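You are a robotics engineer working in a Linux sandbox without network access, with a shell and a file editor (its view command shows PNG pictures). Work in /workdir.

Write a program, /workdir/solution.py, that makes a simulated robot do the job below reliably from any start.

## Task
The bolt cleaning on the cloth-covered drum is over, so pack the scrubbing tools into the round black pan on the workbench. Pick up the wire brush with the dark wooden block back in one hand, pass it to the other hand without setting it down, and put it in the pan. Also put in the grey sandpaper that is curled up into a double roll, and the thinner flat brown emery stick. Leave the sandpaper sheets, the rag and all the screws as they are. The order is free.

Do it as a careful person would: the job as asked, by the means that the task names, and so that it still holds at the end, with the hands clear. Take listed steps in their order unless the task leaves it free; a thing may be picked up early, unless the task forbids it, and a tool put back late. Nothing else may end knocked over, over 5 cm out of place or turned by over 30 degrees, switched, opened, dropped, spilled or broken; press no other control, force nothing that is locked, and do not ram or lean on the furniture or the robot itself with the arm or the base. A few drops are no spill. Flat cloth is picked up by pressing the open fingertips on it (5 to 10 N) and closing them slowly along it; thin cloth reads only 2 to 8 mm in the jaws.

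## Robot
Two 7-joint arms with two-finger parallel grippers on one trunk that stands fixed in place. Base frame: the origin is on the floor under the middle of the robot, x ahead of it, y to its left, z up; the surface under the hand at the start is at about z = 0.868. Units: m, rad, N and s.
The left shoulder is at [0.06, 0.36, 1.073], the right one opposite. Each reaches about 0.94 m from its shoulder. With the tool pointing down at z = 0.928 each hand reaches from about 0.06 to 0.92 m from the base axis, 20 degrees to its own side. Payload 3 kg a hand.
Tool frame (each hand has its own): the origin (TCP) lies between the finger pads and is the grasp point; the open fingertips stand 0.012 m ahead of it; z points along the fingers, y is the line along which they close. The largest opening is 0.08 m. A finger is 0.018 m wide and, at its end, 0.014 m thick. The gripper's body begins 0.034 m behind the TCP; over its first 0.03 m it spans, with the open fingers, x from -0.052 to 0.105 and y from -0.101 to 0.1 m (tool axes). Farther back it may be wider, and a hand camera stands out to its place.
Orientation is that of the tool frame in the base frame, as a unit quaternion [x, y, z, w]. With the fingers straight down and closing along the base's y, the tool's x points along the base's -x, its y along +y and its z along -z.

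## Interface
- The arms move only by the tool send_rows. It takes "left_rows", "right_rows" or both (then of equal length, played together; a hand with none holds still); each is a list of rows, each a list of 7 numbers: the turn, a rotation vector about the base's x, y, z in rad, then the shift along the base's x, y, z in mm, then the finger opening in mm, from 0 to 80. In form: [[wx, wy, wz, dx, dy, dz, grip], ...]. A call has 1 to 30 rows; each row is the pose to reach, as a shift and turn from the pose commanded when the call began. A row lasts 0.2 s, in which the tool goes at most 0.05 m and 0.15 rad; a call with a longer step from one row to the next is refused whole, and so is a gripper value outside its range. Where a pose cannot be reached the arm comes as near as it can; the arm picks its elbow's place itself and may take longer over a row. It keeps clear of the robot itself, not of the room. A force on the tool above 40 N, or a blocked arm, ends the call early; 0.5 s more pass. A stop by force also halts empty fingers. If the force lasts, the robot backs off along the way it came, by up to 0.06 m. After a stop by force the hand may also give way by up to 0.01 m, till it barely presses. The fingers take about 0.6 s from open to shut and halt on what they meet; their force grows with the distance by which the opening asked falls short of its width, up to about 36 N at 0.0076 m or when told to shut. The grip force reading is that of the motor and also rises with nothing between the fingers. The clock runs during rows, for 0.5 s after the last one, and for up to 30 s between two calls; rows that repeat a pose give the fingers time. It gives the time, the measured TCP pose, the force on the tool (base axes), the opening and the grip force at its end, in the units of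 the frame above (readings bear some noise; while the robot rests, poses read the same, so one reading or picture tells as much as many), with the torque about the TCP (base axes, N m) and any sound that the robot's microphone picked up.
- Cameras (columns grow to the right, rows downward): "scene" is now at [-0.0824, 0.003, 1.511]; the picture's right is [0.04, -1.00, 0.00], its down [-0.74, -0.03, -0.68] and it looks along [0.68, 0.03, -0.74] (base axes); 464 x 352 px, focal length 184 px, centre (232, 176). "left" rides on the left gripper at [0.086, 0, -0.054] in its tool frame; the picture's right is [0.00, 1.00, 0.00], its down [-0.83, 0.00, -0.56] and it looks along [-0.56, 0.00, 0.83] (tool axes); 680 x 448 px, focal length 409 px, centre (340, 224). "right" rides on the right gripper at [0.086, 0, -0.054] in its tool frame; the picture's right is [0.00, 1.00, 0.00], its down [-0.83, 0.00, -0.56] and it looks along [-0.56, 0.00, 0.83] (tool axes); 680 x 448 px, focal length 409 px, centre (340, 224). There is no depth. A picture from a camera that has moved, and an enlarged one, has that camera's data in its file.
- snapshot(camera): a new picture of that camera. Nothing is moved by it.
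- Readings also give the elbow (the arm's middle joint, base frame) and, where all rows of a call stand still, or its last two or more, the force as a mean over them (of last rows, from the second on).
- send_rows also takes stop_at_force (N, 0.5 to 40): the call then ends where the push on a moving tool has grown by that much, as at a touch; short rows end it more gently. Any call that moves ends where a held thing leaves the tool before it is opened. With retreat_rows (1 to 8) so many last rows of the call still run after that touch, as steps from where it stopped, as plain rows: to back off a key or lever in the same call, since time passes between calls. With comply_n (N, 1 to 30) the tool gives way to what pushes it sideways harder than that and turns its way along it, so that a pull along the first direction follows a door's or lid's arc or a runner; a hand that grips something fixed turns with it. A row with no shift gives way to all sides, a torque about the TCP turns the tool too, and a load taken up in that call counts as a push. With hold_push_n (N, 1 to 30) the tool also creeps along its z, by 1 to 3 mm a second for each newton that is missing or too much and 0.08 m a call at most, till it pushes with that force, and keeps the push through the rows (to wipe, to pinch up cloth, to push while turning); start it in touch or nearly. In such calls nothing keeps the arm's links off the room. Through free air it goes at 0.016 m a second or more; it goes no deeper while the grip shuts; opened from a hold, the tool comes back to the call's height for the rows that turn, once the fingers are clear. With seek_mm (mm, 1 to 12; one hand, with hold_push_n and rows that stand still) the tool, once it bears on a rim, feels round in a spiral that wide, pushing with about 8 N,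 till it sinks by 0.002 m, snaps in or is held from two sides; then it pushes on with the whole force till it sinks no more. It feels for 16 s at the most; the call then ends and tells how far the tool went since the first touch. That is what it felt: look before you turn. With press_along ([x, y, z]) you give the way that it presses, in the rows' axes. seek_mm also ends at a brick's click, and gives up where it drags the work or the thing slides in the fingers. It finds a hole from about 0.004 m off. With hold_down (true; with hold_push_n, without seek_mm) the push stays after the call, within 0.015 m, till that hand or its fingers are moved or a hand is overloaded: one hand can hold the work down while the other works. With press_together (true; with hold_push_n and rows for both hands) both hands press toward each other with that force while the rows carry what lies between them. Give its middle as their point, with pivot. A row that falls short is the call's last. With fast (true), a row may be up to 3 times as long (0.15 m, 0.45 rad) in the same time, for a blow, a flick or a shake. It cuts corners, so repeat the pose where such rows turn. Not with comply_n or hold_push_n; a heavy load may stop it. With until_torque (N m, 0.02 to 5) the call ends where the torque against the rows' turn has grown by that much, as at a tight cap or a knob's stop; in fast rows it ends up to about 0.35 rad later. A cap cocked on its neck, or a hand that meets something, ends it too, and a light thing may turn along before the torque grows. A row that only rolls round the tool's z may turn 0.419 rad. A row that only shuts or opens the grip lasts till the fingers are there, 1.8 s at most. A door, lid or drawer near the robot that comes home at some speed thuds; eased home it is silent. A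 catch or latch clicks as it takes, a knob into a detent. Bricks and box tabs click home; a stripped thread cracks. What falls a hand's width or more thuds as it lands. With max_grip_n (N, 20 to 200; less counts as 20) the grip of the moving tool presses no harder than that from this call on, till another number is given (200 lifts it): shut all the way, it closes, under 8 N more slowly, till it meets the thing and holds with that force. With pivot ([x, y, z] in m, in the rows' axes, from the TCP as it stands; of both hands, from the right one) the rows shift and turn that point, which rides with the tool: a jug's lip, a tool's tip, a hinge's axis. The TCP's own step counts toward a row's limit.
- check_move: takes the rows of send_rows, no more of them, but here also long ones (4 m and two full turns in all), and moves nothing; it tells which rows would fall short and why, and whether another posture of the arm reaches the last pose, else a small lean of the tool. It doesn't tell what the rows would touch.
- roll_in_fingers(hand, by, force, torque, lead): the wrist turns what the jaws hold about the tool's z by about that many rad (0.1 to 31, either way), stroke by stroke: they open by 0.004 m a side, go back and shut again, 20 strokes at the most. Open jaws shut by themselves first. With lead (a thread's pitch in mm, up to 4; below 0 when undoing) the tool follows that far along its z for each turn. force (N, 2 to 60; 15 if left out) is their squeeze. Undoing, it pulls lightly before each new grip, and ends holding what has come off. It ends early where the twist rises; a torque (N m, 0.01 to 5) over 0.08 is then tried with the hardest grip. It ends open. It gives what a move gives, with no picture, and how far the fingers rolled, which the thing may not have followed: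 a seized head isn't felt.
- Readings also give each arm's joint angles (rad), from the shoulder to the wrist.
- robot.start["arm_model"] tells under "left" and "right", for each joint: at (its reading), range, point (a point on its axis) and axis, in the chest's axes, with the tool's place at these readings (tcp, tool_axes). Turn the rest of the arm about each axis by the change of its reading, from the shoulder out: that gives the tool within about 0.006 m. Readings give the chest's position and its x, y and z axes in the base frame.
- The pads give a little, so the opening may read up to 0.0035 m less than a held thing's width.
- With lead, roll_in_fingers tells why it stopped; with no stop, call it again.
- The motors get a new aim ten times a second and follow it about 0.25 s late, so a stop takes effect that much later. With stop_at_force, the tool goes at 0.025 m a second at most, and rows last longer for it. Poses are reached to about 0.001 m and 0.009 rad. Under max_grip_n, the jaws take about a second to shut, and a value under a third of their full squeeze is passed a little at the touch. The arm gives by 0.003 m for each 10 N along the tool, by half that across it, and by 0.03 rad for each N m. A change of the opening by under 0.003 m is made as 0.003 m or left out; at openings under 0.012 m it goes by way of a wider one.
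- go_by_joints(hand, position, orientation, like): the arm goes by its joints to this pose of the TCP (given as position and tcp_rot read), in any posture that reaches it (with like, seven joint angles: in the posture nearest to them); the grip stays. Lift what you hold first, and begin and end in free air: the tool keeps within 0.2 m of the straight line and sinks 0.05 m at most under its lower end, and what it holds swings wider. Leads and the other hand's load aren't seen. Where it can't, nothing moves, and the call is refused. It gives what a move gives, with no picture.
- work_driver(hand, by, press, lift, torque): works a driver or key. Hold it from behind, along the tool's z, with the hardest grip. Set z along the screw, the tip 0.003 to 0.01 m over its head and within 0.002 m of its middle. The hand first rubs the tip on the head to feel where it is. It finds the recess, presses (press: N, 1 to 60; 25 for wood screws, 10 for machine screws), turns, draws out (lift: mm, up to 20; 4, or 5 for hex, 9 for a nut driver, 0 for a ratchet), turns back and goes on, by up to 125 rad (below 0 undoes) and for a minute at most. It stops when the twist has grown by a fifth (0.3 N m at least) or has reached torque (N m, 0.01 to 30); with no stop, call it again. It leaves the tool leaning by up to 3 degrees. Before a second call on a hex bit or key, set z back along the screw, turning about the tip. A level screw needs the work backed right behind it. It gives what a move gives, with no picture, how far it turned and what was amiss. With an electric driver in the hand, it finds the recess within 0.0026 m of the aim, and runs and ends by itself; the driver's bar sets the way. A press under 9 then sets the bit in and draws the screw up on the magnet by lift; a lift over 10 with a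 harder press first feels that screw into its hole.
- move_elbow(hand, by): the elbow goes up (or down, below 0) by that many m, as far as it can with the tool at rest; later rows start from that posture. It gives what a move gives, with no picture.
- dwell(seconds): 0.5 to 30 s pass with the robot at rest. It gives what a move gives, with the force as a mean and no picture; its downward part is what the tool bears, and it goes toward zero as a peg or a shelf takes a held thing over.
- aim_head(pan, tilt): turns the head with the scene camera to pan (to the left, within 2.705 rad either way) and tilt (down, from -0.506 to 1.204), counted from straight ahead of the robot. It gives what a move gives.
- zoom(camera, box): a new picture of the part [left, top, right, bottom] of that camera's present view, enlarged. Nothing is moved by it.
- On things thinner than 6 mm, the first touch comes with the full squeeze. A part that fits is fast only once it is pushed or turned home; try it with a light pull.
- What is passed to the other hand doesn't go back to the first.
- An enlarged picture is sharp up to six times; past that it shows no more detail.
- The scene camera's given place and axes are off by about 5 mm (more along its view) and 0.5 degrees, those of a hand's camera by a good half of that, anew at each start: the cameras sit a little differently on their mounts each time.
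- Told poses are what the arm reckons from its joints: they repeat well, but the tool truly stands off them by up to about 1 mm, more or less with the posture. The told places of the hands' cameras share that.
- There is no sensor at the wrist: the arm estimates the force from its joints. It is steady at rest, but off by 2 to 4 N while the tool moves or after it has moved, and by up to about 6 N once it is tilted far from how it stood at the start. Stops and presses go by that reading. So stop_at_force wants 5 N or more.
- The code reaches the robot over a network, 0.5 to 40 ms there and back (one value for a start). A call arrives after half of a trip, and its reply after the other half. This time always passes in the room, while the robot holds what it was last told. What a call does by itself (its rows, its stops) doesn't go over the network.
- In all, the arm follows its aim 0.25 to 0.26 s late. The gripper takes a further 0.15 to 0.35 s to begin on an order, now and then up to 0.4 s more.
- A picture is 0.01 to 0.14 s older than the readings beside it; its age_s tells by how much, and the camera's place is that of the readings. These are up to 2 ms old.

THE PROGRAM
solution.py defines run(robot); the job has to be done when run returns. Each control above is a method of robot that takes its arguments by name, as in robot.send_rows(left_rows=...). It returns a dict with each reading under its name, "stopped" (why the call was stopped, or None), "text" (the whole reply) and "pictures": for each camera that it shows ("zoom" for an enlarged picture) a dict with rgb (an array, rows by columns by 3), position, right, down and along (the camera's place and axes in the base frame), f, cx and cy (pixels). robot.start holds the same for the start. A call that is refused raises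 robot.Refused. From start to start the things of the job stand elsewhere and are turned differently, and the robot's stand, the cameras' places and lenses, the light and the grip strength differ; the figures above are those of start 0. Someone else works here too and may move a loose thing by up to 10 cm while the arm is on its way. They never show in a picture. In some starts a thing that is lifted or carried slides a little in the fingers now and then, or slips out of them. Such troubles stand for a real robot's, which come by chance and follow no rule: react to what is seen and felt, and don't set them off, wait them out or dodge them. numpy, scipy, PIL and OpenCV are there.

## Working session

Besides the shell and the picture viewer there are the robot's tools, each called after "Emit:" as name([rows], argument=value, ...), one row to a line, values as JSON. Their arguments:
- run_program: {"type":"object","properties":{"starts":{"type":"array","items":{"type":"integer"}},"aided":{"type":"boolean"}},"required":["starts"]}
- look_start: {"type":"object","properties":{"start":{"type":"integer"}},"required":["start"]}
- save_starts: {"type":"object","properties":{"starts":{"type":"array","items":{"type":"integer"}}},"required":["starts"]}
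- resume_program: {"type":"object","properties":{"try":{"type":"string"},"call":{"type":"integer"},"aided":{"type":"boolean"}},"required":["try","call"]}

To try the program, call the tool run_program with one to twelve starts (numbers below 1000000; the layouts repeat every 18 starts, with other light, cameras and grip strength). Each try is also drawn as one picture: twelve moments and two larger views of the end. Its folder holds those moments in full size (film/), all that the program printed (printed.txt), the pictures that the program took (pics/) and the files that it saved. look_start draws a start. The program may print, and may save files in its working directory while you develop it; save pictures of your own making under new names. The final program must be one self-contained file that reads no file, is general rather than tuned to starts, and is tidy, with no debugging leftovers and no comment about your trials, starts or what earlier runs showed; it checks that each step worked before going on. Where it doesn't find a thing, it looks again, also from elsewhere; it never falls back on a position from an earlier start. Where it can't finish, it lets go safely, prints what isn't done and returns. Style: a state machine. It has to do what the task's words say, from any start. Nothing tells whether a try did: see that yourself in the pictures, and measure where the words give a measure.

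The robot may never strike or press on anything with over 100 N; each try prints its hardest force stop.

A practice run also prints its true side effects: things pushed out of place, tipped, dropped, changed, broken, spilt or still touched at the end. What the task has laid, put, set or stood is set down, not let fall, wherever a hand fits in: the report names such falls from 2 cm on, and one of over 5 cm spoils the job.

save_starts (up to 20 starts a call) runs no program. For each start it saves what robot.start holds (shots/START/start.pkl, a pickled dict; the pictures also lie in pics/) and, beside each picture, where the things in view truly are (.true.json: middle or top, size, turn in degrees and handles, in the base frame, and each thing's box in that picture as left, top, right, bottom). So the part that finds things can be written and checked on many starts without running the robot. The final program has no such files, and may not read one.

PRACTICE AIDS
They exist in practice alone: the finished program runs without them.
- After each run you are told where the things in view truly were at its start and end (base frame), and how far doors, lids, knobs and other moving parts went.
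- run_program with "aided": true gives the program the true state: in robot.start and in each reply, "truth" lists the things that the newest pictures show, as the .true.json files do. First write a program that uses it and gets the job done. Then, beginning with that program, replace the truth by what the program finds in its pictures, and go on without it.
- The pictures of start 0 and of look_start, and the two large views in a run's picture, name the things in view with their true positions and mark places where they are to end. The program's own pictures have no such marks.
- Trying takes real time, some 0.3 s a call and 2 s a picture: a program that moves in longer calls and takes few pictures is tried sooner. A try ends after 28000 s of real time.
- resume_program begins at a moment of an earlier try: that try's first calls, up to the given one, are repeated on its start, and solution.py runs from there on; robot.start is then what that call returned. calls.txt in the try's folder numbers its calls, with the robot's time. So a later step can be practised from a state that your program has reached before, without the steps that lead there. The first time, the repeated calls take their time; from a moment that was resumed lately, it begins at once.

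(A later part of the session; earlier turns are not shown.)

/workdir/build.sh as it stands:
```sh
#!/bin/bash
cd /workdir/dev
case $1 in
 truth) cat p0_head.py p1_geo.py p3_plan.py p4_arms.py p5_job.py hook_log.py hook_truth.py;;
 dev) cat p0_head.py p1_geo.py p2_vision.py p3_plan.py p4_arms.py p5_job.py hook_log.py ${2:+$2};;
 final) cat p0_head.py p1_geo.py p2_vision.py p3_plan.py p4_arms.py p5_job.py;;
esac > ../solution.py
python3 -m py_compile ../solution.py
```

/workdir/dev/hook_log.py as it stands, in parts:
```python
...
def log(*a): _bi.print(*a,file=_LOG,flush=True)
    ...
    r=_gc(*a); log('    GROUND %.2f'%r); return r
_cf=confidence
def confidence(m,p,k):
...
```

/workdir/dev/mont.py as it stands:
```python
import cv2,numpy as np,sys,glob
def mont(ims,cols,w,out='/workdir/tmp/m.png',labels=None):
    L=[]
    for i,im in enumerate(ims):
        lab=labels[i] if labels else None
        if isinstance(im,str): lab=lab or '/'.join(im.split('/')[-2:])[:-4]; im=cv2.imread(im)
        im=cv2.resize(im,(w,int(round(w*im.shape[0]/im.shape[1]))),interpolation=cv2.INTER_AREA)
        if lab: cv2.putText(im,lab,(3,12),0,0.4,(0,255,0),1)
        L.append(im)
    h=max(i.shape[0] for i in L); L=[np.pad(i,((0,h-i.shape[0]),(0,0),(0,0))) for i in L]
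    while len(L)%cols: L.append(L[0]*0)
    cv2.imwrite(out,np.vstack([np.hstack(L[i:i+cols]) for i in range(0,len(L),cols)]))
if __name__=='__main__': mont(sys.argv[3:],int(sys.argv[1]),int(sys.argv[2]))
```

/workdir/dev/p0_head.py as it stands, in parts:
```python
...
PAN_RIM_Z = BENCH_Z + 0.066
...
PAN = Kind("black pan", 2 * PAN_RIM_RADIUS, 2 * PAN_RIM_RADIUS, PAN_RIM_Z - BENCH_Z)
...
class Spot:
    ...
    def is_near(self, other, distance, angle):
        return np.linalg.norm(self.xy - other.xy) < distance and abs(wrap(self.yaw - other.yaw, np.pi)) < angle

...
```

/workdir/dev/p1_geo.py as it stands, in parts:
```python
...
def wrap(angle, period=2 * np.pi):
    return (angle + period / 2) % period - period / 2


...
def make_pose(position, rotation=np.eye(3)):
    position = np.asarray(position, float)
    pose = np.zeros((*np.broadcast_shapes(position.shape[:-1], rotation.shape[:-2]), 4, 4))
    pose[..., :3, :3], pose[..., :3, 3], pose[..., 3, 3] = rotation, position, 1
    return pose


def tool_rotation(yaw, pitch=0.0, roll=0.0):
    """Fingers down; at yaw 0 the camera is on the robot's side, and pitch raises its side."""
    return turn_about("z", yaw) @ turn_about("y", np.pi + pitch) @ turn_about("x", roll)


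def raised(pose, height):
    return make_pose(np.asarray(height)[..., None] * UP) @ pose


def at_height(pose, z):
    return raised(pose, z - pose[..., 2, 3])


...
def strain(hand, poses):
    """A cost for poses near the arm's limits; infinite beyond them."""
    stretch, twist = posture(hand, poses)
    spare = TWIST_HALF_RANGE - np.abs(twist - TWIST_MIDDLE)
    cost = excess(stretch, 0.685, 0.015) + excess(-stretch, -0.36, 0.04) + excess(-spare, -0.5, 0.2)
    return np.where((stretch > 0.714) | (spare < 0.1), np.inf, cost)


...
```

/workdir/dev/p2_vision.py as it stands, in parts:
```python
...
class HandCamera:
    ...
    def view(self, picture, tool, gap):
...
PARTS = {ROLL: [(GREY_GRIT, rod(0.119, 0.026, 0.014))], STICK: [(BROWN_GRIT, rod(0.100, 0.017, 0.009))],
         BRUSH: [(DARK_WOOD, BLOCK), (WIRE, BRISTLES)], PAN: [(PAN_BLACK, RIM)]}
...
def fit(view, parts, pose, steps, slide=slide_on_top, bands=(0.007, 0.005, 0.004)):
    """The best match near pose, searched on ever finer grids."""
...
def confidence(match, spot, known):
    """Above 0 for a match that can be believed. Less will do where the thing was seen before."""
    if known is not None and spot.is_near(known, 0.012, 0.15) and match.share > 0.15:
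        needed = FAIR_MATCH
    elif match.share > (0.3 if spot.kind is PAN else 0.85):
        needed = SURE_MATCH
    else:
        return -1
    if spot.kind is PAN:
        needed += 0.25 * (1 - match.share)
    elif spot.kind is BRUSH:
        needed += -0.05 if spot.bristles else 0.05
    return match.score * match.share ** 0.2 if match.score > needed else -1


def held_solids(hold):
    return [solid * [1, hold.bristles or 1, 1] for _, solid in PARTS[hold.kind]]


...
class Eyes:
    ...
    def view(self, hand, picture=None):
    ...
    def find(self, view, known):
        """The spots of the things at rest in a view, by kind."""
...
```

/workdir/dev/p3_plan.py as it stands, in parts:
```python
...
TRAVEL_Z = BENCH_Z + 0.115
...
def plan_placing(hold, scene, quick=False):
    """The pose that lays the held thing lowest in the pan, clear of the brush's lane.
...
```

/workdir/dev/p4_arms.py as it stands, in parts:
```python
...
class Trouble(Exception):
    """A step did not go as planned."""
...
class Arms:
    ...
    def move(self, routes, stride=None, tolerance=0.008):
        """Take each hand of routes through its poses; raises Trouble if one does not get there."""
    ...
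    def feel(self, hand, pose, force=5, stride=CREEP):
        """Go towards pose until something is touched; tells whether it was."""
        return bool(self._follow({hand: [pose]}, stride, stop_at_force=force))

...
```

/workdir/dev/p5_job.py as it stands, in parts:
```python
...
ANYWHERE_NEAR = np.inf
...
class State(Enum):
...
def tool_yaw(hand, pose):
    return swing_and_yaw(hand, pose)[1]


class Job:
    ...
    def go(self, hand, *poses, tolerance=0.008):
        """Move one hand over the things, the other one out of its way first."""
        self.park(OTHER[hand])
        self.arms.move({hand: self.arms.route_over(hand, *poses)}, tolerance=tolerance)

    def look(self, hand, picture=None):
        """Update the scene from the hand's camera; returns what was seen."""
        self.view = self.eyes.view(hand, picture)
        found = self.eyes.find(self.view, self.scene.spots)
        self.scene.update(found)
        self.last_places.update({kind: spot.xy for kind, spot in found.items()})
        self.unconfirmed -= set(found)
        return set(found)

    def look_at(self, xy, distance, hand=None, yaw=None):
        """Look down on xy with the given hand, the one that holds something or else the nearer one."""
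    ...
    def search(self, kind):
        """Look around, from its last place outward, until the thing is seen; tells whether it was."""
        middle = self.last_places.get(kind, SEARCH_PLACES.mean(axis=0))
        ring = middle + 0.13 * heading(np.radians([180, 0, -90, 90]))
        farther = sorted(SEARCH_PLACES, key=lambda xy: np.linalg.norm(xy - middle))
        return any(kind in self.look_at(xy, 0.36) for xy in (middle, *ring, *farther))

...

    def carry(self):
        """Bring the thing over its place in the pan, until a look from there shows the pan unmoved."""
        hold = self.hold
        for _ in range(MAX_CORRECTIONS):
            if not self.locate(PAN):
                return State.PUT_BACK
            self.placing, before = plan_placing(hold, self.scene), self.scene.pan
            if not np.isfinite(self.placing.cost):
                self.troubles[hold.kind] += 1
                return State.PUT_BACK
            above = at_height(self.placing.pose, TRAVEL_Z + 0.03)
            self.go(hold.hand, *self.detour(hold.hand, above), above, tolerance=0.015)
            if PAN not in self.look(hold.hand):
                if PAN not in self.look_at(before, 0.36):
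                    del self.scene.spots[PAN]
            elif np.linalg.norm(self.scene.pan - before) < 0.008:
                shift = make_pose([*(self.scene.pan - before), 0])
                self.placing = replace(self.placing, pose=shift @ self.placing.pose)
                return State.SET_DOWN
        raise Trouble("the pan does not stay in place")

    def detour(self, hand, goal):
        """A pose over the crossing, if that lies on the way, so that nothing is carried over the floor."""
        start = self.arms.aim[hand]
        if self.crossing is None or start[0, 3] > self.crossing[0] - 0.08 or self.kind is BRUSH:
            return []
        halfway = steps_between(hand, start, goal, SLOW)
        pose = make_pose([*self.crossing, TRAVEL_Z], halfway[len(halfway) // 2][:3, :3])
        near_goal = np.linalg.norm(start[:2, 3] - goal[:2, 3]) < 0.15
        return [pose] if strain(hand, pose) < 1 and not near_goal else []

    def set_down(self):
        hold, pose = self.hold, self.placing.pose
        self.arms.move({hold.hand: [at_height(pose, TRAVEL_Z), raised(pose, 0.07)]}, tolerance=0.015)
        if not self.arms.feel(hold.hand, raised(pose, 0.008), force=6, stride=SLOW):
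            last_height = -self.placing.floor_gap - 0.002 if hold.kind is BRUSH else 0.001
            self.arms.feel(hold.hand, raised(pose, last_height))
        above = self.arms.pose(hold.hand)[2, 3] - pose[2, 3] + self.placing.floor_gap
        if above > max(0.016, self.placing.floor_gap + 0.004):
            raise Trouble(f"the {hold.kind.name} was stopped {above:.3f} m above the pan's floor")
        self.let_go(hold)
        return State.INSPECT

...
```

```bash
cd /workdir && grep -A32 -m1 'STATE CARRY' runs/014_start206/log.txt | cut -c1-150; grep -B14 -m1 'PRINT carry' runs/014_start201/log.txt | cut -c1-150; grep -h 'MEASURE\|GROUND' runs/014*/log.txt; python3 dev/mont.py 4 480 runs/014_start206/v0[6-9]*.png
```

```text
STATE CARRY sandpaper roll
  #14 t26.8 r n26 [0.7671, -0.0786, 1.0124] q [0.2, 0.8, 0.4, 1.1, -0.6, 1.4, -2.9] F [-1.4, -0.6, 0.2] gap 0.0232 17.2 
  #15 PIC v06_CARRY_r
      match emery stick [ 0.662 -0.236] b 0 0.84 0.39 -> 0.70
      match emery stick [ 0.662 -0.237] b 0 0.84 0.40 -> 0.70
      match wire brush [ 0.675 -0.343] b -1 0.60 0.74 -> 0.56
    SEE wire brush [ 0.6747 -0.3435] yaw 2 b -1 
    SEE emery stick [ 0.6617 -0.2361] yaw 175 b 0 
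  #16 t29.0 r n6 [0.7159, -0.0529, 1.1385] q [-0.2, 0.3, 0.7, 1.7, -0.3, 0.6, -2.9] F [-4.1, 1.1, 1.6] gap 0.0232 17.4 
  #17 PIC v07_CARRY_r
      match black pan [ 0.766 -0.031] b 0 0.93 0.54 -> 0.82
      match black pan [ 0.765 -0.031] b 0 0.93 0.54 -> 0.82
      match emery stick [ 0.667 -0.237] b 0 0.91 0.58 -> 0.81
      match emery stick [ 0.665 -0.237] b 0 0.94 0.56 -> 0.83
      match wire brush [ 0.724 -0.343] b -1 0.67 0.37 -> -1.00
      match wire brush [ 0.674 -0.343] b 1 0.81 0.31 -> 0.64
      match wire brush [ 0.675 -0.346] b -1 0.94 0.33 -> 0.75
    SEE wire brush [ 0.6746 -0.3455] yaw 3 b -1 
    SEE black pan [ 0.7656 -0.0309] yaw 0 b 0 
    SEE emery stick [ 0.6646 -0.2367] yaw 176 b 0 
  #18 t31.6 r n6 [0.7712, -0.0789, 1.014] q [0.2, 0.8, 0.4, 1.0, -0.6, 1.4, -2.9] F [-1.4, -0.7, 1.4] gap 0.0232 17.1 
  #19 PIC v08_CARRY_r
      match emery stick [ 0.659 -0.237] b 0 0.83 0.35 -> 0.67
      match emery stick [ 0.659 -0.237] b 0 0.82 0.35 -> 0.67
      match wire brush [ 0.675 -0.345] b -1 0.56 0.73 -> 0.53
    SEE wire brush [ 0.6746 -0.3448] yaw 1 b -1 
    SEE emery stick [ 0.6591 -0.2371] yaw 175 b 0 
  #20 t34.0 r n6 [0.7196, -0.0523, 1.1387] q [-0.2, 0.3, 0.7, 1.7, -0.3, 0.7, -2.9] F [-6.2, 0.1, 0.8] gap 0.0232 17.3 
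  #21 PIC v09_CARRY_r
      match black pan [ 0.766 -0.03 ] b 0 0.92 0.54 -> 0.81
      match black pan [ 0.766 -0.03 ] b 0 0.91 0.54 -> 0.81
      match emery stick [ 0.665 -0.236] b 0 0.94 0.55 -> 0.83
      match emery stick [ 0.664 -0.236] b 0 0.94 0.55 -> 0.83
      match wire brush [ 0.875 -0.073] b -1 0.89 0.61 -> 0.81
    SEE wire brush [ 0.8752 -0.0735] yaw 49 b -1 
    SEE sandpaper roll [0.7187 0.2754] yaw 164 b 0 
  #60 t94.1 l n6 [0.6801, 0.2338, 1.1428] q [0.1, 0.4, 0.1, 1.3, -0.0, 1.7, 0.0] F [-1.2, 0.1, -1.3] gap 0.0156 18.7 
  #61 PIC v23_CARRY_l
      match black pan [0.706 0.229] b 0 0.89 0.86 -> 0.86
      match black pan [0.705 0.229] b 0 0.89 0.86 -> 0.86
      match sandpaper roll [0.718 0.276] b 0 0.81 0.55 -> 0.72
      match sandpaper roll [0.718 0.276] b 0 0.81 0.55 -> 0.72
      match wire brush [ 0.854 -0.057] b 0 0.55 0.75 -> -1.00
      match wire brush [ 0.875 -0.075] b -1 0.80 0.61 -> 0.73
    SEE wire brush [ 0.8753 -0.0749] yaw 47 b -1 
    SEE sandpaper roll [0.7184 0.2757] yaw 167 b 0 
    SEE black pan [0.7057 0.2286] yaw 0 b 0 
PRINT carry: the pan does not stay in place
    GROUND 0.07
    MEASURE sandpaper roll same [0. 0. 0.] 0
    GROUND 0.12
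    MEASURE emery stick same [0. 0. 0.] 0
    MEASURE wire brush  [-6. -0.  0.] -0
    MEASURE wire brush  [ 0. -0. -1.] -1
    GROUND 0.02
    MEASURE sandpaper roll same [ 0. -0.  0.] -0
    GROUND 0.13
    MEASURE emery stick same [0. 0. 0.] -0
    MEASURE wire brush  [ 0.  0. -2.] 1
    MEASURE wire brush  [-0. -0.  1.] -0
    GROUND 0.07
    MEASURE sandpaper roll same [0. 0. 0.] 0
    GROUND 0.17
    MEASURE emery stick same [0. 0. 0.] 0
    MEASURE wire brush  [-4. -0. -3.] -2
    MEASURE wire brush  [-2.  0. -4.] -1
```

View /workdir/tmp/m.png

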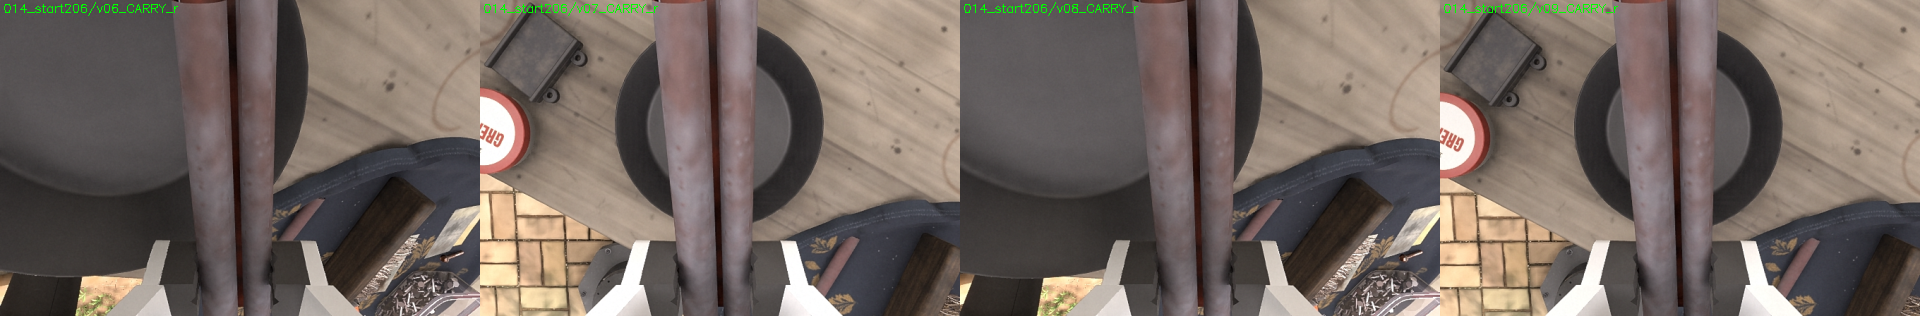

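```bash
cd /workdir && python3 - <<'E'
p='/workdir/dev/p5_job.py'; s=open(p).read()
a=s.index("    def carry(self)"); b=s.index("        if not self.arms.feel(hold.hand, raised(pose, 0.008)")
s=s[:a]+'''    def carry(self):
        """Bring the thing over the pan, look at the pan again and choose a place in it."""
        hold = self.hold
        yaw = tool_yaw(hold.hand, plan_placing(hold, self.scene, quick=True).pose)
        self.cross_to_bench(hold.hand, yaw)
        if PAN not in self.look_at(self.scene.pan, 0.27, yaw=yaw) and not self.search(PAN):
            del self.scene.spots[PAN]
            return State.PUT_BACK
        self.placing = plan_placing(hold, self.scene)
        if not np.isfinite(self.placing.cost):
            self.troubles[hold.kind] += 2
            return State.PUT_BACK
        return State.SET_DOWN

    def cross_to_bench(self, hand, yaw):
        """Leave the drum where it meets the bench, so that nothing is carried over the floor."""
        start = self.arms.aim[hand]
        if self.crossing is not None and start[0, 3] < self.crossing[0] - 0.08:
            rotation = tool_rotation((tool_yaw(hand, start) + yaw) / 2, self.hold.pitch)
            pose = make_pose([*self.crossing, start[2, 3]], rotation)
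            if strain(hand, pose) < 1:
                self.go(hand, pose, tolerance=ANYWHERE_NEAR)

    def set_down(self):
        hold, pose = self.hold, self.placing.pose
        self.go(hold.hand, at_height(pose, TRAVEL_Z), tolerance=0.015)
        if pan_is_gone(self.eyes.view(hold.hand), self.scene.pan):
            raise Trouble("the pan is no longer under the hand")
        self.arms.move({hold.hand: [raised(pose, 0.07)]}, tolerance=0.015)
'''+s[b:]
s=s.replace("found = self.eyes.find(self.view, self.scene.spots)","found = self.eyes.find(self.view, {kind: self.scene.spots.get(kind) for kind in (PAN, self.kind)})")
open(p,'w').write(s)
p='/workdir/dev/p2_vision.py'; s=open(p).read()
s=s.replace("if known is not None and spot.is_near(known, 0.012, 0.15) and match.share > 0.15:","if known is not None and spot.is_near(known, 0.015, 0.15) and match.share > 0.25:")
s=s.replace("def held_solids(",'''def pan_is_gone(view, xy):
    """Tells whether a view shows enough of where the pan's rim should be to see that it is not there."""
    match = fit(view, PARTS[PAN], make_pose([*xy, PAN_RIM_Z]), (0.002, 0.002, 0), bands=[0.007])
    return match.share > 0.06 and match.score < 0.4


def held_solids(''')
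open(p,'w').write(s)
p='/workdir/dev/p0_head.py'; s=open(p).read()
s=s.replace("        return np.linalg.norm(self.xy - other.xy) < distance and abs(wrap(self.yaw - other.yaw, np.pi)) < angle","""        turn = wrap(self.yaw - other.yaw, 2 * np.pi if self.bristles else np.pi)
        return self.bristles == other.bristles and np.linalg.norm(self.xy - other.xy) < distance and abs(turn) < angle""")
open(p,'w').write(s)
p='/workdir/dev/hook_log.py'; s=open(p).read()
s=s.replace("_cf=confidence","""def pan_is_gone(view,xy,_f=pan_is_gone):
    m=fit(view,PARTS[PAN],make_pose([*xy,PAN_RIM_Z]),(0.002,0.002,0),bands=[0.007]); log('    PANCHECK %.2f %.2f'%(m.score,m.share),np.round((m.pose[:2,3]-xy)*1000)); return _f(view,xy)
_cf=confidence""")
open(p,'w').write(s)
E
./build.sh dev
```

```text
(no output)
```

Emit:
run_program(starts=[206,201,202,203,204,205,207,208], aided=false)

```text
start 206: the program ran to its end; ended at 148 s after 84 calls; force stops 0; side effects: none; picture: runs/015_start206/film.png
truly, at the start (base frame, m): wire brush middle [0.677, -0.347, 0.893], turned 2.0 degrees; black drain pan middle [0.766, -0.031, 0.901], turned -167.0 degrees; curled sandpaper roll middle [0.519, -0.227, 0.877], turned -143.0 degrees; rolled emery stick middle [0.665, -0.236, 0.874], turned 176.0 degrees; hex bolt middle [0.472, -0.472, 0.872], turned 36.0 degrees; hex bolt middle [0.448, -0.483, 0.873], turned -178.0 degrees; long bolt middle [0.463, -0.477, 0.872], turned -152.0 degrees; pan head screw middle [0.459, -0.505, 0.875], turned 96.0 degrees; flange bolt middle [0.434, -0.53, 0.877], turned 33.0 degrees; pan head screw middle [0.481, -0.494, 0.872], turned 41.0 degrees; flange bolt middle [0.428, -0.5, 0.873], turned -98.0 degrees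; pan head screw middle [0.461, -0.513, 0.872], turned 154.0 degrees; pan head screw middle [0.445, -0.523, 0.875], turned -175.0 degrees; long bolt middle [0.436, -0.51, 0.872], turned -102.0 degrees; orange fine sandpaper middle [0.502, -0.411, 0.872], its own corners [[0.545, -0.444, 0.869], [0.534, -0.36, 0.869], [0.471, -0.36, 0.888], [0.494, -0.493, 0.872]], 100% lying open; clip nut middle [0.478, -0.513, 0.871], turned 135.0 degrees
truly, at the end (base frame, m): wire brush middle [0.764, -0.018, 0.9], turned 17.0 degrees; black drain pan middle [0.768, -0.031, 0.901], turned -167.0 degrees; curled sandpaper roll middle [0.789, -0.072, 0.881], turned 25.0 degrees; rolled emery stick middle [0.749, 0.017, 0.877], turned 19.0 degrees; square screw tub middle [0.557, -0.58, 0.898], turned 92.0 degrees; long bolt middle [0.656, -0.573, 0.874], turned 22.0 degrees; worn grey sandpaper middle [0.613, -0.451, 0.869], its own corners [[0.685, -0.456, 0.869], [0.663, -0.393, 0.869], [0.547, -0.449, 0.869], [0.557, -0.504, 0.869]], 100% lying open; grey polishing rag middle [0.561, -0.397, 0.881], its own corners [[0.574, -0.456, 0.871], [0.618, -0.382, 0.873], [0.512, -0.377, 0.873], [0.53, -0.435, 0.878]], 100% lying open; printed cover cloth middle [0.516, -0.428, 0.87], its own corners [[0.733, -0.643, 0.868], [0.752, -0.238, 0.869], [0.281, -0.234, 0.825], [0.316, -0.655, 0.834]], 95% lying open; grey sandpaper strip middle [0.699, -0.524, 0.869], its own corners [[0.759, -0.53, 0.874], [0.736, -0.482, 0.869], [0.639, -0.521, 0.869], [0.661, -0.564, 0.869]], 100% lying open; orange fine sandpaper middle [0.502, -0.411, 0.872], its own corners [[0.545, -0.444, 0.869], [0.534, -0.36, 0.869], [0.471, -0.36, 0.888], [0.494, -0.493, 0.872]], 100% lying open; tan sandpaper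 strip middle [0.709, -0.548, 0.869], its own corners [[0.747, -0.548, 0.872], [0.742, -0.518, 0.869], [0.667, -0.547, 0.869], [0.678, -0.578, 0.869]], 100% lying open; steel wash pan middle [0.747, 0.466, 0.898], turned 87.0 degrees; cast alloy bracket middle [0.559, -0.353, 0.878], turned 145.0 degrees; polish tin lid middle [0.669, 0.335, 0.889], turned 87.0 degrees; polish tin middle [0.669, 0.335, 0.878], turned 87.0 degrees
truly, parts that move: bench grinder wheels turns from 0 (shut) to 180 (open) degrees: 0 at the start, 0 to 0 on the way, 0 at the end
The sandpaper roll is in the pan.
The emery stick is in the pan.
The wire brush is in the pan.

start 201: the program ran to its end; ended at 164 s after 97 calls; force stops 0; side effects: none; picture: runs/015_start201/film.png
truly, at the start (base frame, m): wire brush middle [0.872, -0.07, 0.893], turned 48.0 degrees; black drain pan middle [0.706, 0.23, 0.901], turned 22.0 degrees; curled sandpaper roll middle [0.68, -0.156, 0.877], turned 26.0 degrees; rolled emery stick middle [0.785, -0.001, 0.874], turned -138.0 degrees; fairing screw middle [0.581, -0.223, 0.875], turned 136.0 degrees; fairing screw middle [0.62, -0.238, 0.876], turned 132.0 degrees; nylon chain guide middle [0.537, 0.359, 0.877], turned -148.0 degrees; grease tin lid middle [0.452, 0.298, 0.889], turned 132.0 degrees; grease tin middle [0.452, 0.298, 0.878], turned 132.0 degrees; flange bolt middle [0.764, -0.185, 0.874], turned -152.0 degrees; brake pad pin middle [0.691, -0.373, 0.872], turned -160.0 degrees; alloy brake lever middle [0.554, 0.502, 0.874], turned 140.0 degrees; cast alloy bracket middle [0.795, -0.159, 0.878], turned -170.0 degrees; yellow paper scrap middle [0.775, -0.133, 0.869], its own corners [[0.788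, -0.141, 0.869], [0.787, -0.122, 0.869], [0.761, -0.128, 0.869], [0.764, -0.141, 0.869]], 100% lying open; red trim screw middle [0.735, -0.37, 0.873], turned 153.0 degrees; orange fine sandpaper middle [0.796, -0.24, 0.872], its own corners [[0.85, -0.233, 0.869], [0.782, -0.182, 0.869], [0.738, -0.227, 0.888], [0.849, -0.303, 0.872]], 100% lying open
truly, at the end (base frame, m): wire brush middle [0.704, 0.218, 0.9], turned 170.0 degrees; black drain pan middle [0.706, 0.231, 0.901], turned 22.0 degrees; curled sandpaper roll middle [0.716, 0.274, 0.881], turned 165.0 degrees; rolled emery stick middle [0.689, 0.175, 0.877], turned -14.0 degrees; alloy brake lever middle [0.554, 0.502, 0.874], turned 140.0 degrees; round engine cover middle [0.67, 0.552, 0.877], turned 152.0 degrees; fairing screw middle [0.72, -0.439, 0.874], turned -98.0 degrees; nylon chain guide middle [0.537, 0.359, 0.877], turned -148.0 degrees; flange bolt middle [0.746, -0.441, 0.874], turned -82.0 degrees; brake pad pin middle [0.691, -0.373, 0.872], turned -160.0 degrees; fairing screw middle [0.719, -0.387, 0.875], turned 131.0 degrees; pan head screw middle [0.748, -0.425, 0.872], turned -17.0 degrees; fairing screw middle [0.735, -0.4, 0.876], turned 139.0 degrees; flange bolt middle [0.748, -0.413, 0.874], turned -60.0 degrees; flange bolt middle [0.772, -0.447, 0.873], turned 35.0 degrees; flange bolt middle [0.747, -0.392, 0.874], turned 167.0 degrees
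The sandpaper roll is in the pan.
The emery stick is in the pan.
The wire brush is in the pan.

start 202: the program ran to its end; ended at 190 s after 106 calls; force stops 0; side effects: none; picture: runs/015_start202/film.png
truly, at the start (base frame, m): wire brush middle [0.674, -0.21, 0.893], turned 5.0 degrees; black drain pan middle [0.761, 0.082, 0.901], turned 40.0 degrees; curled sandpaper roll middle [0.38, -0.227, 0.877], turned 148.0 degrees; rolled emery stick middle [0.658, -0.1, 0.874], turned 179.0 degrees; grey polishing rag middle [0.561, -0.266, 0.881], its own corners [[0.576, -0.324, 0.871], [0.617, -0.248, 0.875], [0.511, -0.248, 0.873], [0.531, -0.305, 0.878]], 99% lying open; worn grey sandpaper middle [0.615, -0.317, 0.869], its own corners [[0.688, -0.319, 0.869], [0.663, -0.257, 0.869], [0.55, -0.318, 0.869], [0.561, -0.373, 0.869]], 100% lying open; square screw tub middle [0.565, -0.448, 0.898], turned 94.0 degrees; printed cover cloth middle [0.517, -0.299, 0.87], its own corners [[0.744, -0.503, 0.868], [0.744, -0.099, 0.869], [0.274, -0.116, 0.826], [0.328, -0.534, 0.834]], 95% lying open; orange fine sandpaper middle [0.502, -0.282, 0.872], its own corners [[0.547, -0.313, 0.869], [0.532, -0.23, 0.869], [0.47, -0.233, 0.888], [0.498, -0.364, 0.872]], 100% lying open; cast alloy bracket middle [0.557, -0.222, 0.878], turned 147.0 degrees; yellow paper scrap middle [0.561, -0.19, 0.869], its own corners [[0.565, -0.204, 0.869], [0.577, -0.19, 0.869], [0.554, -0.176, 0.869], [0.547, -0.188, 0.869]], 100% lying open; long bolt middle [0.664, -0.437, 0.874], turned 25.0 degrees; grey sandpaper strip middle [0.704, -0.387, 0.869], its own corners [[0.764, -0.39, 0.874], [0.74, -0.343, 0.869], [0.644, -0.386, 0.869], [0.669, -0.428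, 0.869]], 100% lying open; grease tin lid middle [0.619, 0.346, 0.889], turned 89.0 degrees; tan sandpaper strip middle [0.715, -0.41, 0.869], its own corners [[0.753, -0.408, 0.872], [0.747, -0.378, 0.869], [0.674, -0.411, 0.869], [0.686, -0.441, 0.869]], 100% lying open; grease tin middle [0.619, 0.346, 0.878], turned 89.0 degrees
truly, at the end (base frame, m): wire brush middle [0.767, 0.095, 0.898], turned -13.0 degrees; black drain pan middle [0.764, 0.081, 0.901], turned 40.0 degrees; curled sandpaper roll middle [0.747, 0.037, 0.88], turned 161.0 degrees; rolled emery stick middle [0.782, 0.129, 0.877], turned -19.0 degrees; polish tin lid middle [0.636, 0.471, 0.889], turned 89.0 degrees; square screw tub middle [0.565, -0.448, 0.898], turned 94.0 degrees; polish tin middle [0.636, 0.471, 0.878], turned 89.0 degrees; long bolt middle [0.664, -0.437, 0.874], turned 25.0 degrees; steel wash pan middle [0.708, 0.605, 0.898], turned 89.0 degrees; grease tin lid middle [0.619, 0.346, 0.889], turned 89.0 degrees; grease tin middle [0.619, 0.346, 0.878], turned 89.0 degrees; tan sandpaper strip middle [0.715, -0.41, 0.869], its own corners [[0.753, -0.408, 0.872], [0.747, -0.378, 0.869], [0.674, -0.411, 0.869], [0.686, -0.441, 0.869]], 100% lying open; grey sandpaper strip middle [0.704, -0.387, 0.869], its own corners [[0.764, -0.39, 0.874], [0.74, -0.343, 0.869], [0.644, -0.386, 0.869], [0.669, -0.428, 0.869]], 100% lying open; worn grey sandpaper middle [0.615, -0.317, 0.869], its own corners [[0.688, -0.319, 0.869], [0.663, -0.257, 0.869], [0.55, -0.318, 0.869], [0.561, -0.373, 0.869]], 100% lying open; nylon chain guide middle [0.723, 0.333, 0.877], turned 169.0 degrees; printed cover cloth middle [0.517, -0.299, 0.87], its own corners [[0.744, -0.503, 0.868],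 [0.745, -0.098, 0.869], [0.274, -0.116, 0.825], [0.328, -0.535, 0.834]], 95% lying open
The sandpaper roll is in the pan.
The emery stick is in the pan.
The wire brush is in the pan.

start 203: the program ran to its end; ended at 141 s after 78 calls; force stops 0; side effects: emery stick was dropped, not set down; rolled emery stick was let fall 11 cm into its place; picture: runs/015_start203/film.png
truly, at the start (base frame, m): wire brush middle [0.727, -0.128, 0.893], turned 12.0 degrees; black drain pan middle [0.677, 0.207, 0.901], turned 180.0 degrees; curled sandpaper roll middle [0.574, -0.029, 0.878], turned 87.0 degrees; rolled emery stick middle [0.698, -0.021, 0.874], turned -175.0 degrees; grey polishing rag middle [0.622, -0.197, 0.881], its own corners [[0.644, -0.253, 0.871], [0.675, -0.172, 0.875], [0.57, -0.185, 0.873], [0.597, -0.239, 0.878]], 99% lying open; orange fine sandpaper middle [0.565, -0.22, 0.872], its own corners [[0.614, -0.246, 0.869], [0.589, -0.165, 0.869], [0.527, -0.175, 0.888], [0.571, -0.303, 0.872]], 100% lying open; flange bolt middle [0.572, -0.157, 0.874], turned 172.0 degrees; threaded rod middle [0.606, -0.215, 0.871], turned 29.0 degrees; printed cover cloth middle [0.582, -0.235, 0.87], its own corners [[0.832, -0.411, 0.868], [0.783, -0.009, 0.869], [0.318, -0.083, 0.825], [0.423, -0.492, 0.834]], 95% lying open; cast alloy bracket middle [0.613, -0.154, 0.878], turned 154.0 degrees; hex bolt middle [0.546, -0.285, 0.872], turned 45.0 degrees; long bolt middle [0.538, -0.292, 0.872], turned -143.0 degrees; pan head screw middle [0.558, -0.306, 0.872], turned 51.0 degrees; hex bolt middle [0.525, -0.301, 0.873], turned -168.0 degrees; pan head screw middle [0.538, -0.321, 0.875], turned 105.0 degrees; yellow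 paper scrap middle [0.612, -0.121, 0.869], its own corners [[0.618, -0.135, 0.869], [0.628, -0.12, 0.869], [0.604, -0.109, 0.869], [0.598, -0.122, 0.869]], 100% lying open
truly, at the end (base frame, m): wire brush middle [0.67, 0.2, 0.902], turned 152.0 degrees; black drain pan middle [0.675, 0.21, 0.901], turned 180.0 degrees; curled sandpaper roll middle [0.689, 0.252, 0.88], turned 163.0 degrees; rolled emery stick middle [0.639, 0.193, 0.877], turned 130.0 degrees; polish tin lid middle [0.607, 0.543, 0.889], turned 96.0 degrees; polish tin middle [0.607, 0.543, 0.878], turned 96.0 degrees; grease tin lid middle [0.605, 0.417, 0.889], turned 96.0 degrees; grease tin middle [0.605, 0.417, 0.878], turned 96.0 degrees; square screw tub middle [0.648, -0.377, 0.898], turned 101.0 degrees; flange bolt middle [0.533, -0.397, 0.873], turned 45.0 degrees; steel wash pan middle [0.662, 0.685, 0.898], turned 96.0 degrees; nylon chain guide middle [0.71, 0.417, 0.877], turned 176.0 degrees; pan head screw middle [0.521, -0.367, 0.875], turned 34.0 degrees; pan head screw middle [0.547, -0.346, 0.872], turned 137.0 degrees; long bolt middle [0.524, -0.354, 0.873], turned 21.0 degrees; pan head screw middle [0.528, -0.34, 0.875], turned -166.0 degrees
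carry: the emery stick left the left hand
The sandpaper roll is in the pan.
The emery stick is in the pan.
The wire brush is in the pan.

start 204: the program ran to its end; ended at 150 s after 85 calls; force stops 0; side effects: none; picture: runs/015_start204/film.png
truly, at the start (base frame, m): wire brush middle [0.708, -0.206, 0.893], turned 11.0 degrees; black drain pan middle [0.825, 0.113, 0.901], turned -69.0 degrees; curled sandpaper roll middle [0.544, -0.119, 0.877], turned 117.0 degrees; rolled emery stick middle [0.681, -0.098, 0.874], turned -176.0 degrees; grey polishing rag middle [0.601, -0.272, 0.881], its own corners [[0.621, -0.328, 0.871], [0.655, -0.249, 0.875], [0.549, -0.259, 0.873], [0.575, -0.314, 0.878]], 99% lying open; cast alloy bracket middle [0.593, -0.229, 0.878], turned 153.0 degrees; flange bolt middle [0.552, -0.23, 0.874], turned 170.0 degrees; orange fine sandpaper middle [0.544, -0.294, 0.872], its own corners [[0.591, -0.321, 0.869], [0.569, -0.239, 0.869], [0.507, -0.248, 0.888], [0.548, -0.376, 0.872]], 100% lying open; threaded rod middle [0.584, -0.289, 0.871], turned 27.0 degrees; printed cover cloth middle [0.56, -0.309, 0.87], its own corners [[0.806, -0.491, 0.868], [0.766, -0.088, 0.869], [0.3, -0.15, 0.825], [0.394, -0.562, 0.834]], 95% lying open; yellow paper scrap middle [0.593, -0.196, 0.869], its own corners [[0.599, -0.21, 0.869], [0.609, -0.195, 0.869], [0.585, -0.183, 0.869], [0.579, -0.196, 0.869]], 100% lying open; hex bolt middle [0.523, -0.358, 0.872], turned 44.0 degrees; long bolt middle [0.514, -0.365, 0.872], turned -144.0 degrees; pan head screw middle [0.535, -0.38, 0.872], turned 49.0 degrees; worn grey sandpaper middle [0.66, -0.318, 0.869], its own corners [[0.732, -0.313, 0.869], [0.701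, -0.254, 0.869], [0.594, -0.326, 0.869], [0.611, -0.378, 0.869]], 100% lying open; hex bolt middle [0.501, -0.373, 0.873], turned -170.0 degrees
truly, at the end (base frame, m): wire brush middle [0.825, 0.102, 0.902], turned 169.0 degrees; black drain pan middle [0.828, 0.113, 0.901], turned -69.0 degrees; curled sandpaper roll middle [0.843, 0.157, 0.881], turned -17.0 degrees; rolled emery stick middle [0.812, 0.066, 0.877], turned -20.0 degrees; polish tin lid middle [0.604, 0.468, 0.889], turned 95.0 degrees; square screw tub middle [0.622, -0.453, 0.898], turned 100.0 degrees; polish tin middle [0.604, 0.468, 0.878], turned 95.0 degrees; steel wash pan middle [0.663, 0.609, 0.898], turned 95.0 degrees; pan head screw middle [0.522, -0.419, 0.872], turned 136.0 degrees; clip nut middle [0.535, -0.399, 0.871], turned 143.0 degrees; grease tin lid middle [0.6, 0.343, 0.889], turned 95.0 degrees; pan head screw middle [0.535, -0.38, 0.872], turned 49.0 degrees; long bolt middle [0.72, -0.433, 0.874], turned 30.0 degrees; long bolt middle [0.514, -0.365, 0.872], turned -144.0 degrees; grease tin middle [0.6, 0.343, 0.878], turned 95.0 degrees; hex bolt middle [0.523, -0.358, 0.872], turned 44.0 degrees
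The sandpaper roll is in the pan.
The emery stick is in the pan.
The wire brush is in the pan.

start 205: the program ran to its end; ended at 149 s after 83 calls; force stops 0; side effects: none; picture: runs/015_start205/film.png
truly, at the start (base frame, m): wire brush middle [0.699, -0.117, 0.893], turned 2.0 degrees; black drain pan middle [0.781, 0.191, 0.901], turned -166.0 degrees; curled sandpaper roll middle [0.54, -0.026, 0.877], turned -162.0 degrees; rolled emery stick middle [0.689, -0.006, 0.874], turned 175.0 degrees; grease tin lid middle [0.676, 0.441, 0.889], turned 86.0 degrees; grey polishing rag middle [0.583, -0.166, 0.881], its own corners [[0.595, -0.225, 0.871], [0.64, -0.151, 0.875], [0.535, -0.145, 0.873], [0.551, -0.203, 0.878]], 99% lying open; hex bolt middle [0.493, -0.239, 0.872], turned 35.0 degrees; printed cover cloth middle [0.537, -0.196, 0.87], its own corners [[0.752, -0.414, 0.868], [0.775, -0.01, 0.869], [0.305, 0.0, 0.825], [0.335, -0.421, 0.834]], 95% lying open; pan head screw middle [0.501, -0.262, 0.872], turned 41.0 degrees; orange fine sandpaper middle [0.524, -0.179, 0.872], its own corners [[0.567, -0.213, 0.869], [0.557, -0.129, 0.869], [0.494, -0.128, 0.888], [0.515, -0.261, 0.872]], 100% lying open; long bolt middle [0.483, -0.245, 0.872], turned -153.0 degrees; threaded rod middle [0.564, -0.181, 0.871], turned 19.0 degrees; clip nut middle [0.498, -0.281, 0.871], turned 134.0 degrees; square screw tub middle [0.577, -0.348, 0.898], turned 91.0 degrees; grease tin middle [0.676, 0.441, 0.878], turned 86.0 degrees; pan head screw middle [0.483, -0.299, 0.872], turned 127.0 degrees
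truly, at the end (base frame, m): wire brush middle [0.776, 0.181, 0.902], turned 175.0 degrees; black drain pan middle [0.778, 0.191, 0.901], turned -166.0 degrees; curled sandpaper roll middle [0.785, 0.237, 0.88], turned 169.0 degrees; rolled emery stick middle [0.764, 0.144, 0.877], turned -14.0 degrees; grease tin lid middle [0.676, 0.441, 0.889], turned 86.0 degrees; polish tin lid middle [0.7, 0.565, 0.889], turned 86.0 degrees; grease tin middle [0.676, 0.441, 0.878], turned 86.0 degrees; polish tin middle [0.7, 0.565, 0.878], turned 86.0 degrees; square screw tub middle [0.577, -0.348, 0.898], turned 91.0 degrees; long bolt middle [0.676, -0.343, 0.874], turned 22.0 degrees; nylon chain guide middle [0.779, 0.422, 0.877], turned 166.0 degrees; steel wash pan middle [0.78, 0.695, 0.898], turned 86.0 degrees; tan sandpaper strip middle [0.729, -0.319, 0.869], its own corners [[0.767, -0.319, 0.872], [0.762, -0.289, 0.869], [0.687, -0.317, 0.869], [0.698, -0.348, 0.869]], 100% lying open; grey sandpaper strip middle [0.719, -0.295, 0.869], its own corners [[0.779, -0.301, 0.873], [0.757, -0.253, 0.869], [0.659, -0.291, 0.869], [0.681, -0.334, 0.869]], 100% lying open; worn grey sandpaper middle [0.634, -0.22, 0.869], its own corners [[0.707, -0.226, 0.869], [0.685, -0.163, 0.869], [0.569, -0.218, 0.869], [0.577, -0.273, 0.869]], 100% lying open; alloy brake lever middle [0.894, 0.508, 0.874], turned 94.0 degrees
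The sandpaper roll is in the pan.
The emery stick is in the pan.
The wire brush is in the pan.

start 207: the program ran to its end; ended at 139 s after 85 calls; force stops 0; side effects: none; picture: runs/015_start207/film.png
truly, at the start (base frame, m): wire brush middle [0.728, -0.251, 0.893], turned 2.0 degrees; black drain pan middle [0.824, 0.031, 0.901], turned 157.0 degrees; curled sandpaper roll middle [0.537, -0.127, 0.877], turned -54.0 degrees; rolled emery stick middle [0.718, -0.14, 0.874], turned 175.0 degrees; orange fine sandpaper middle [0.552, -0.313, 0.872], its own corners [[0.595, -0.346, 0.869], [0.585, -0.263, 0.869], [0.522, -0.261, 0.888], [0.543, -0.395, 0.872]], 100% lying open; hex bolt middle [0.522, -0.373, 0.872], turned 35.0 degrees; long bolt middle [0.512, -0.379, 0.872], turned -153.0 degrees; hex bolt middle [0.498, -0.385, 0.873], turned -178.0 degrees; printed cover cloth middle [0.566, -0.33, 0.87], its own corners [[0.781, -0.547, 0.868], [0.804, -0.143, 0.869], [0.333, -0.133, 0.825], [0.364, -0.555, 0.834]], 95% lying open; pan head screw middle [0.53, -0.396, 0.872], turned 41.0 degrees; pan head screw middle [0.508, -0.407, 0.875], turned 95.0 degrees; grey polishing rag middle [0.612, -0.3, 0.881], its own corners [[0.623, -0.359, 0.871], [0.669, -0.285, 0.875], [0.563, -0.279, 0.873], [0.58, -0.337, 0.878]], 99% lying open; flange bolt middle [0.477, -0.401, 0.873], turned -99.0 degrees; threaded rod middle [0.593, -0.314, 0.871], turned 18.0 degrees; pan head screw middle [0.51, -0.414, 0.872], turned 153.0 degrees; long bolt middle [0.485, -0.411, 0.872], turned -103.0 degrees
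truly, at the end (base frame, m): wire brush middle [0.817, 0.022, 0.901], turned 166.0 degrees; black drain pan middle [0.82, 0.031, 0.901], turned 157.0 degrees; curled sandpaper roll middle [0.836, 0.074, 0.881], turned 157.0 degrees; rolled emery stick middle [0.808, -0.016, 0.877], turned 162.0 degrees; square screw tub middle [0.605, -0.482, 0.898], turned 91.0 degrees; clip nut middle [0.527, -0.415, 0.871], turned 134.0 degrees; long bolt middle [0.705, -0.477, 0.874], turned 22.0 degrees; polish tin lid middle [0.728, 0.431, 0.889], turned 86.0 degrees; pan head screw middle [0.53, -0.396, 0.872], turned 41.0 degrees; polish tin middle [0.728, 0.431, 0.878], turned 86.0 degrees; hex bolt middle [0.522, -0.373, 0.872], turned 35.0 degrees; worn grey sandpaper middle [0.663, -0.354, 0.869], its own corners [[0.735, -0.36, 0.869], [0.714, -0.297, 0.869], [0.597, -0.352, 0.869], [0.606, -0.406, 0.869]], 100% lying open; printed cover cloth middle [0.566, -0.33, 0.87], its own corners [[0.781, -0.547, 0.868], [0.805, -0.143, 0.868], [0.333, -0.133, 0.826], [0.364, -0.555, 0.834]], 95% lying open; tan sandpaper strip middle [0.757, -0.452, 0.869], its own corners [[0.795, -0.453, 0.872], [0.791, -0.423, 0.869], [0.716, -0.451, 0.869], [0.727, -0.482, 0.869]], 100% lying open; grey sandpaper strip middle [0.748, -0.429, 0.869], its own corners [[0.807, -0.435, 0.874], [0.786, -0.387, 0.869], [0.688, -0.425, 0.869], [0.71, -0.468, 0.869]], 100% lying open; orange fine sandpaper middle [0.552, -0.313, 0.872], its own corners [[0.595, -0.346, 0.869], [0.585, -0.263, 0.869], [0.522, -0.261, 0.888], [0.543, -0.395, 0.872]], 100% lying open
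The sandpaper roll is in the pan.
The emery stick is in the pan.
The wire brush is in the pan.

start 208: the program ran to its end; ended at 224 s after 126 calls; force stops 0; side effects: none; picture: runs/015_start208/film.png
truly, at the start (base frame, m): wire brush middle [0.695, -0.203, 0.893], turned 5.0 degrees; black drain pan middle [0.711, 0.139, 0.901], turned 10.0 degrees; curled sandpaper roll middle [0.367, -0.224, 0.877], turned 20.0 degrees; rolled emery stick middle [0.679, -0.093, 0.874], turned 178.0 degrees; pan head screw middle [0.484, -0.371, 0.875], turned 98.0 degrees; flange bolt middle [0.46, -0.396, 0.877], turned 36.0 degrees; pan head screw middle [0.505, -0.359, 0.872], turned 44.0 degrees; long bolt middle [0.486, -0.343, 0.872], turned -150.0 degrees; pan head screw middle [0.471, -0.389, 0.875], turned -173.0 degrees; pan head screw middle [0.487, -0.378, 0.872], turned 156.0 degrees; hex bolt middle [0.473, -0.349, 0.873], turned -175.0 degrees; hex bolt middle [0.496, -0.336, 0.872], turned 38.0 degrees; clip nut middle [0.503, -0.378, 0.871], turned 137.0 degrees; pan head screw middle [0.489, -0.397, 0.872], turned 130.0 degrees; flange bolt middle [0.453, -0.366, 0.873], turned -96.0 degrees; long bolt middle [0.461, -0.376, 0.872], turned -100.0 degrees
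truly, at the end (base frame, m): wire brush middle [0.731, 0.135, 0.9], turned 161.0 degrees; black drain pan middle [0.734, 0.145, 0.901], turned 17.0 degrees; curled sandpaper roll middle [0.74, 0.189, 0.88], turned 171.0 degrees; rolled emery stick middle [0.726, 0.093, 0.877], turned 164.0 degrees; square screw tub middle [0.585, -0.441, 0.898], turned 94.0 degrees; polish tin lid middle [0.658, 0.478, 0.889], turned 89.0 degrees; polish tin middle [0.658, 0.478, 0.878], turned 89.0 degrees; long bolt middle [0.684, -0.43, 0.874], turned 25.0 degrees; grease tin lid middle [0.641, 0.353, 0.889], turned 89.0 degrees; steel wash pan middle [0.73, 0.612, 0.898], turned 89.0 degrees; grease tin middle [0.641, 0.353, 0.878], turned 89.0 degrees; tan sandpaper strip middle [0.735, -0.402, 0.869], its own corners [[0.773, -0.401, 0.872], [0.767, -0.371, 0.869], [0.694, -0.404, 0.869], [0.706, -0.434, 0.869]], 100% lying open; grey sandpaper strip middle [0.725, -0.379, 0.869], its own corners [[0.784, -0.382, 0.874], [0.76, -0.336, 0.869], [0.664, -0.379, 0.869], [0.689, -0.421, 0.869]], 100% lying open; worn grey sandpaper middle [0.636, -0.309, 0.869], its own corners [[0.708, -0.312, 0.869], [0.683, -0.25, 0.869], [0.57, -0.311, 0.869], [0.582, -0.365, 0.869]], 100% lying open; printed cover cloth middle [0.537, -0.291, 0.87], its own corners [[0.764, -0.496, 0.868], [0.765, -0.091, 0.869], [0.293, -0.108, 0.826], [0.348, -0.527, 0.834]], 95% lying open; nylon chain guide middle [0.744, 0.34, 0.877], turned 169.0 degrees
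carry: the emery stick left the left hand
lift: the cloth moved with the emery stick
lift: the cloth moved with the emery stick
lift: the cloth moved with the emery stick
The sandpaper roll is in the pan.
The emery stick is in the pan.
The wire brush is in the pan.
```

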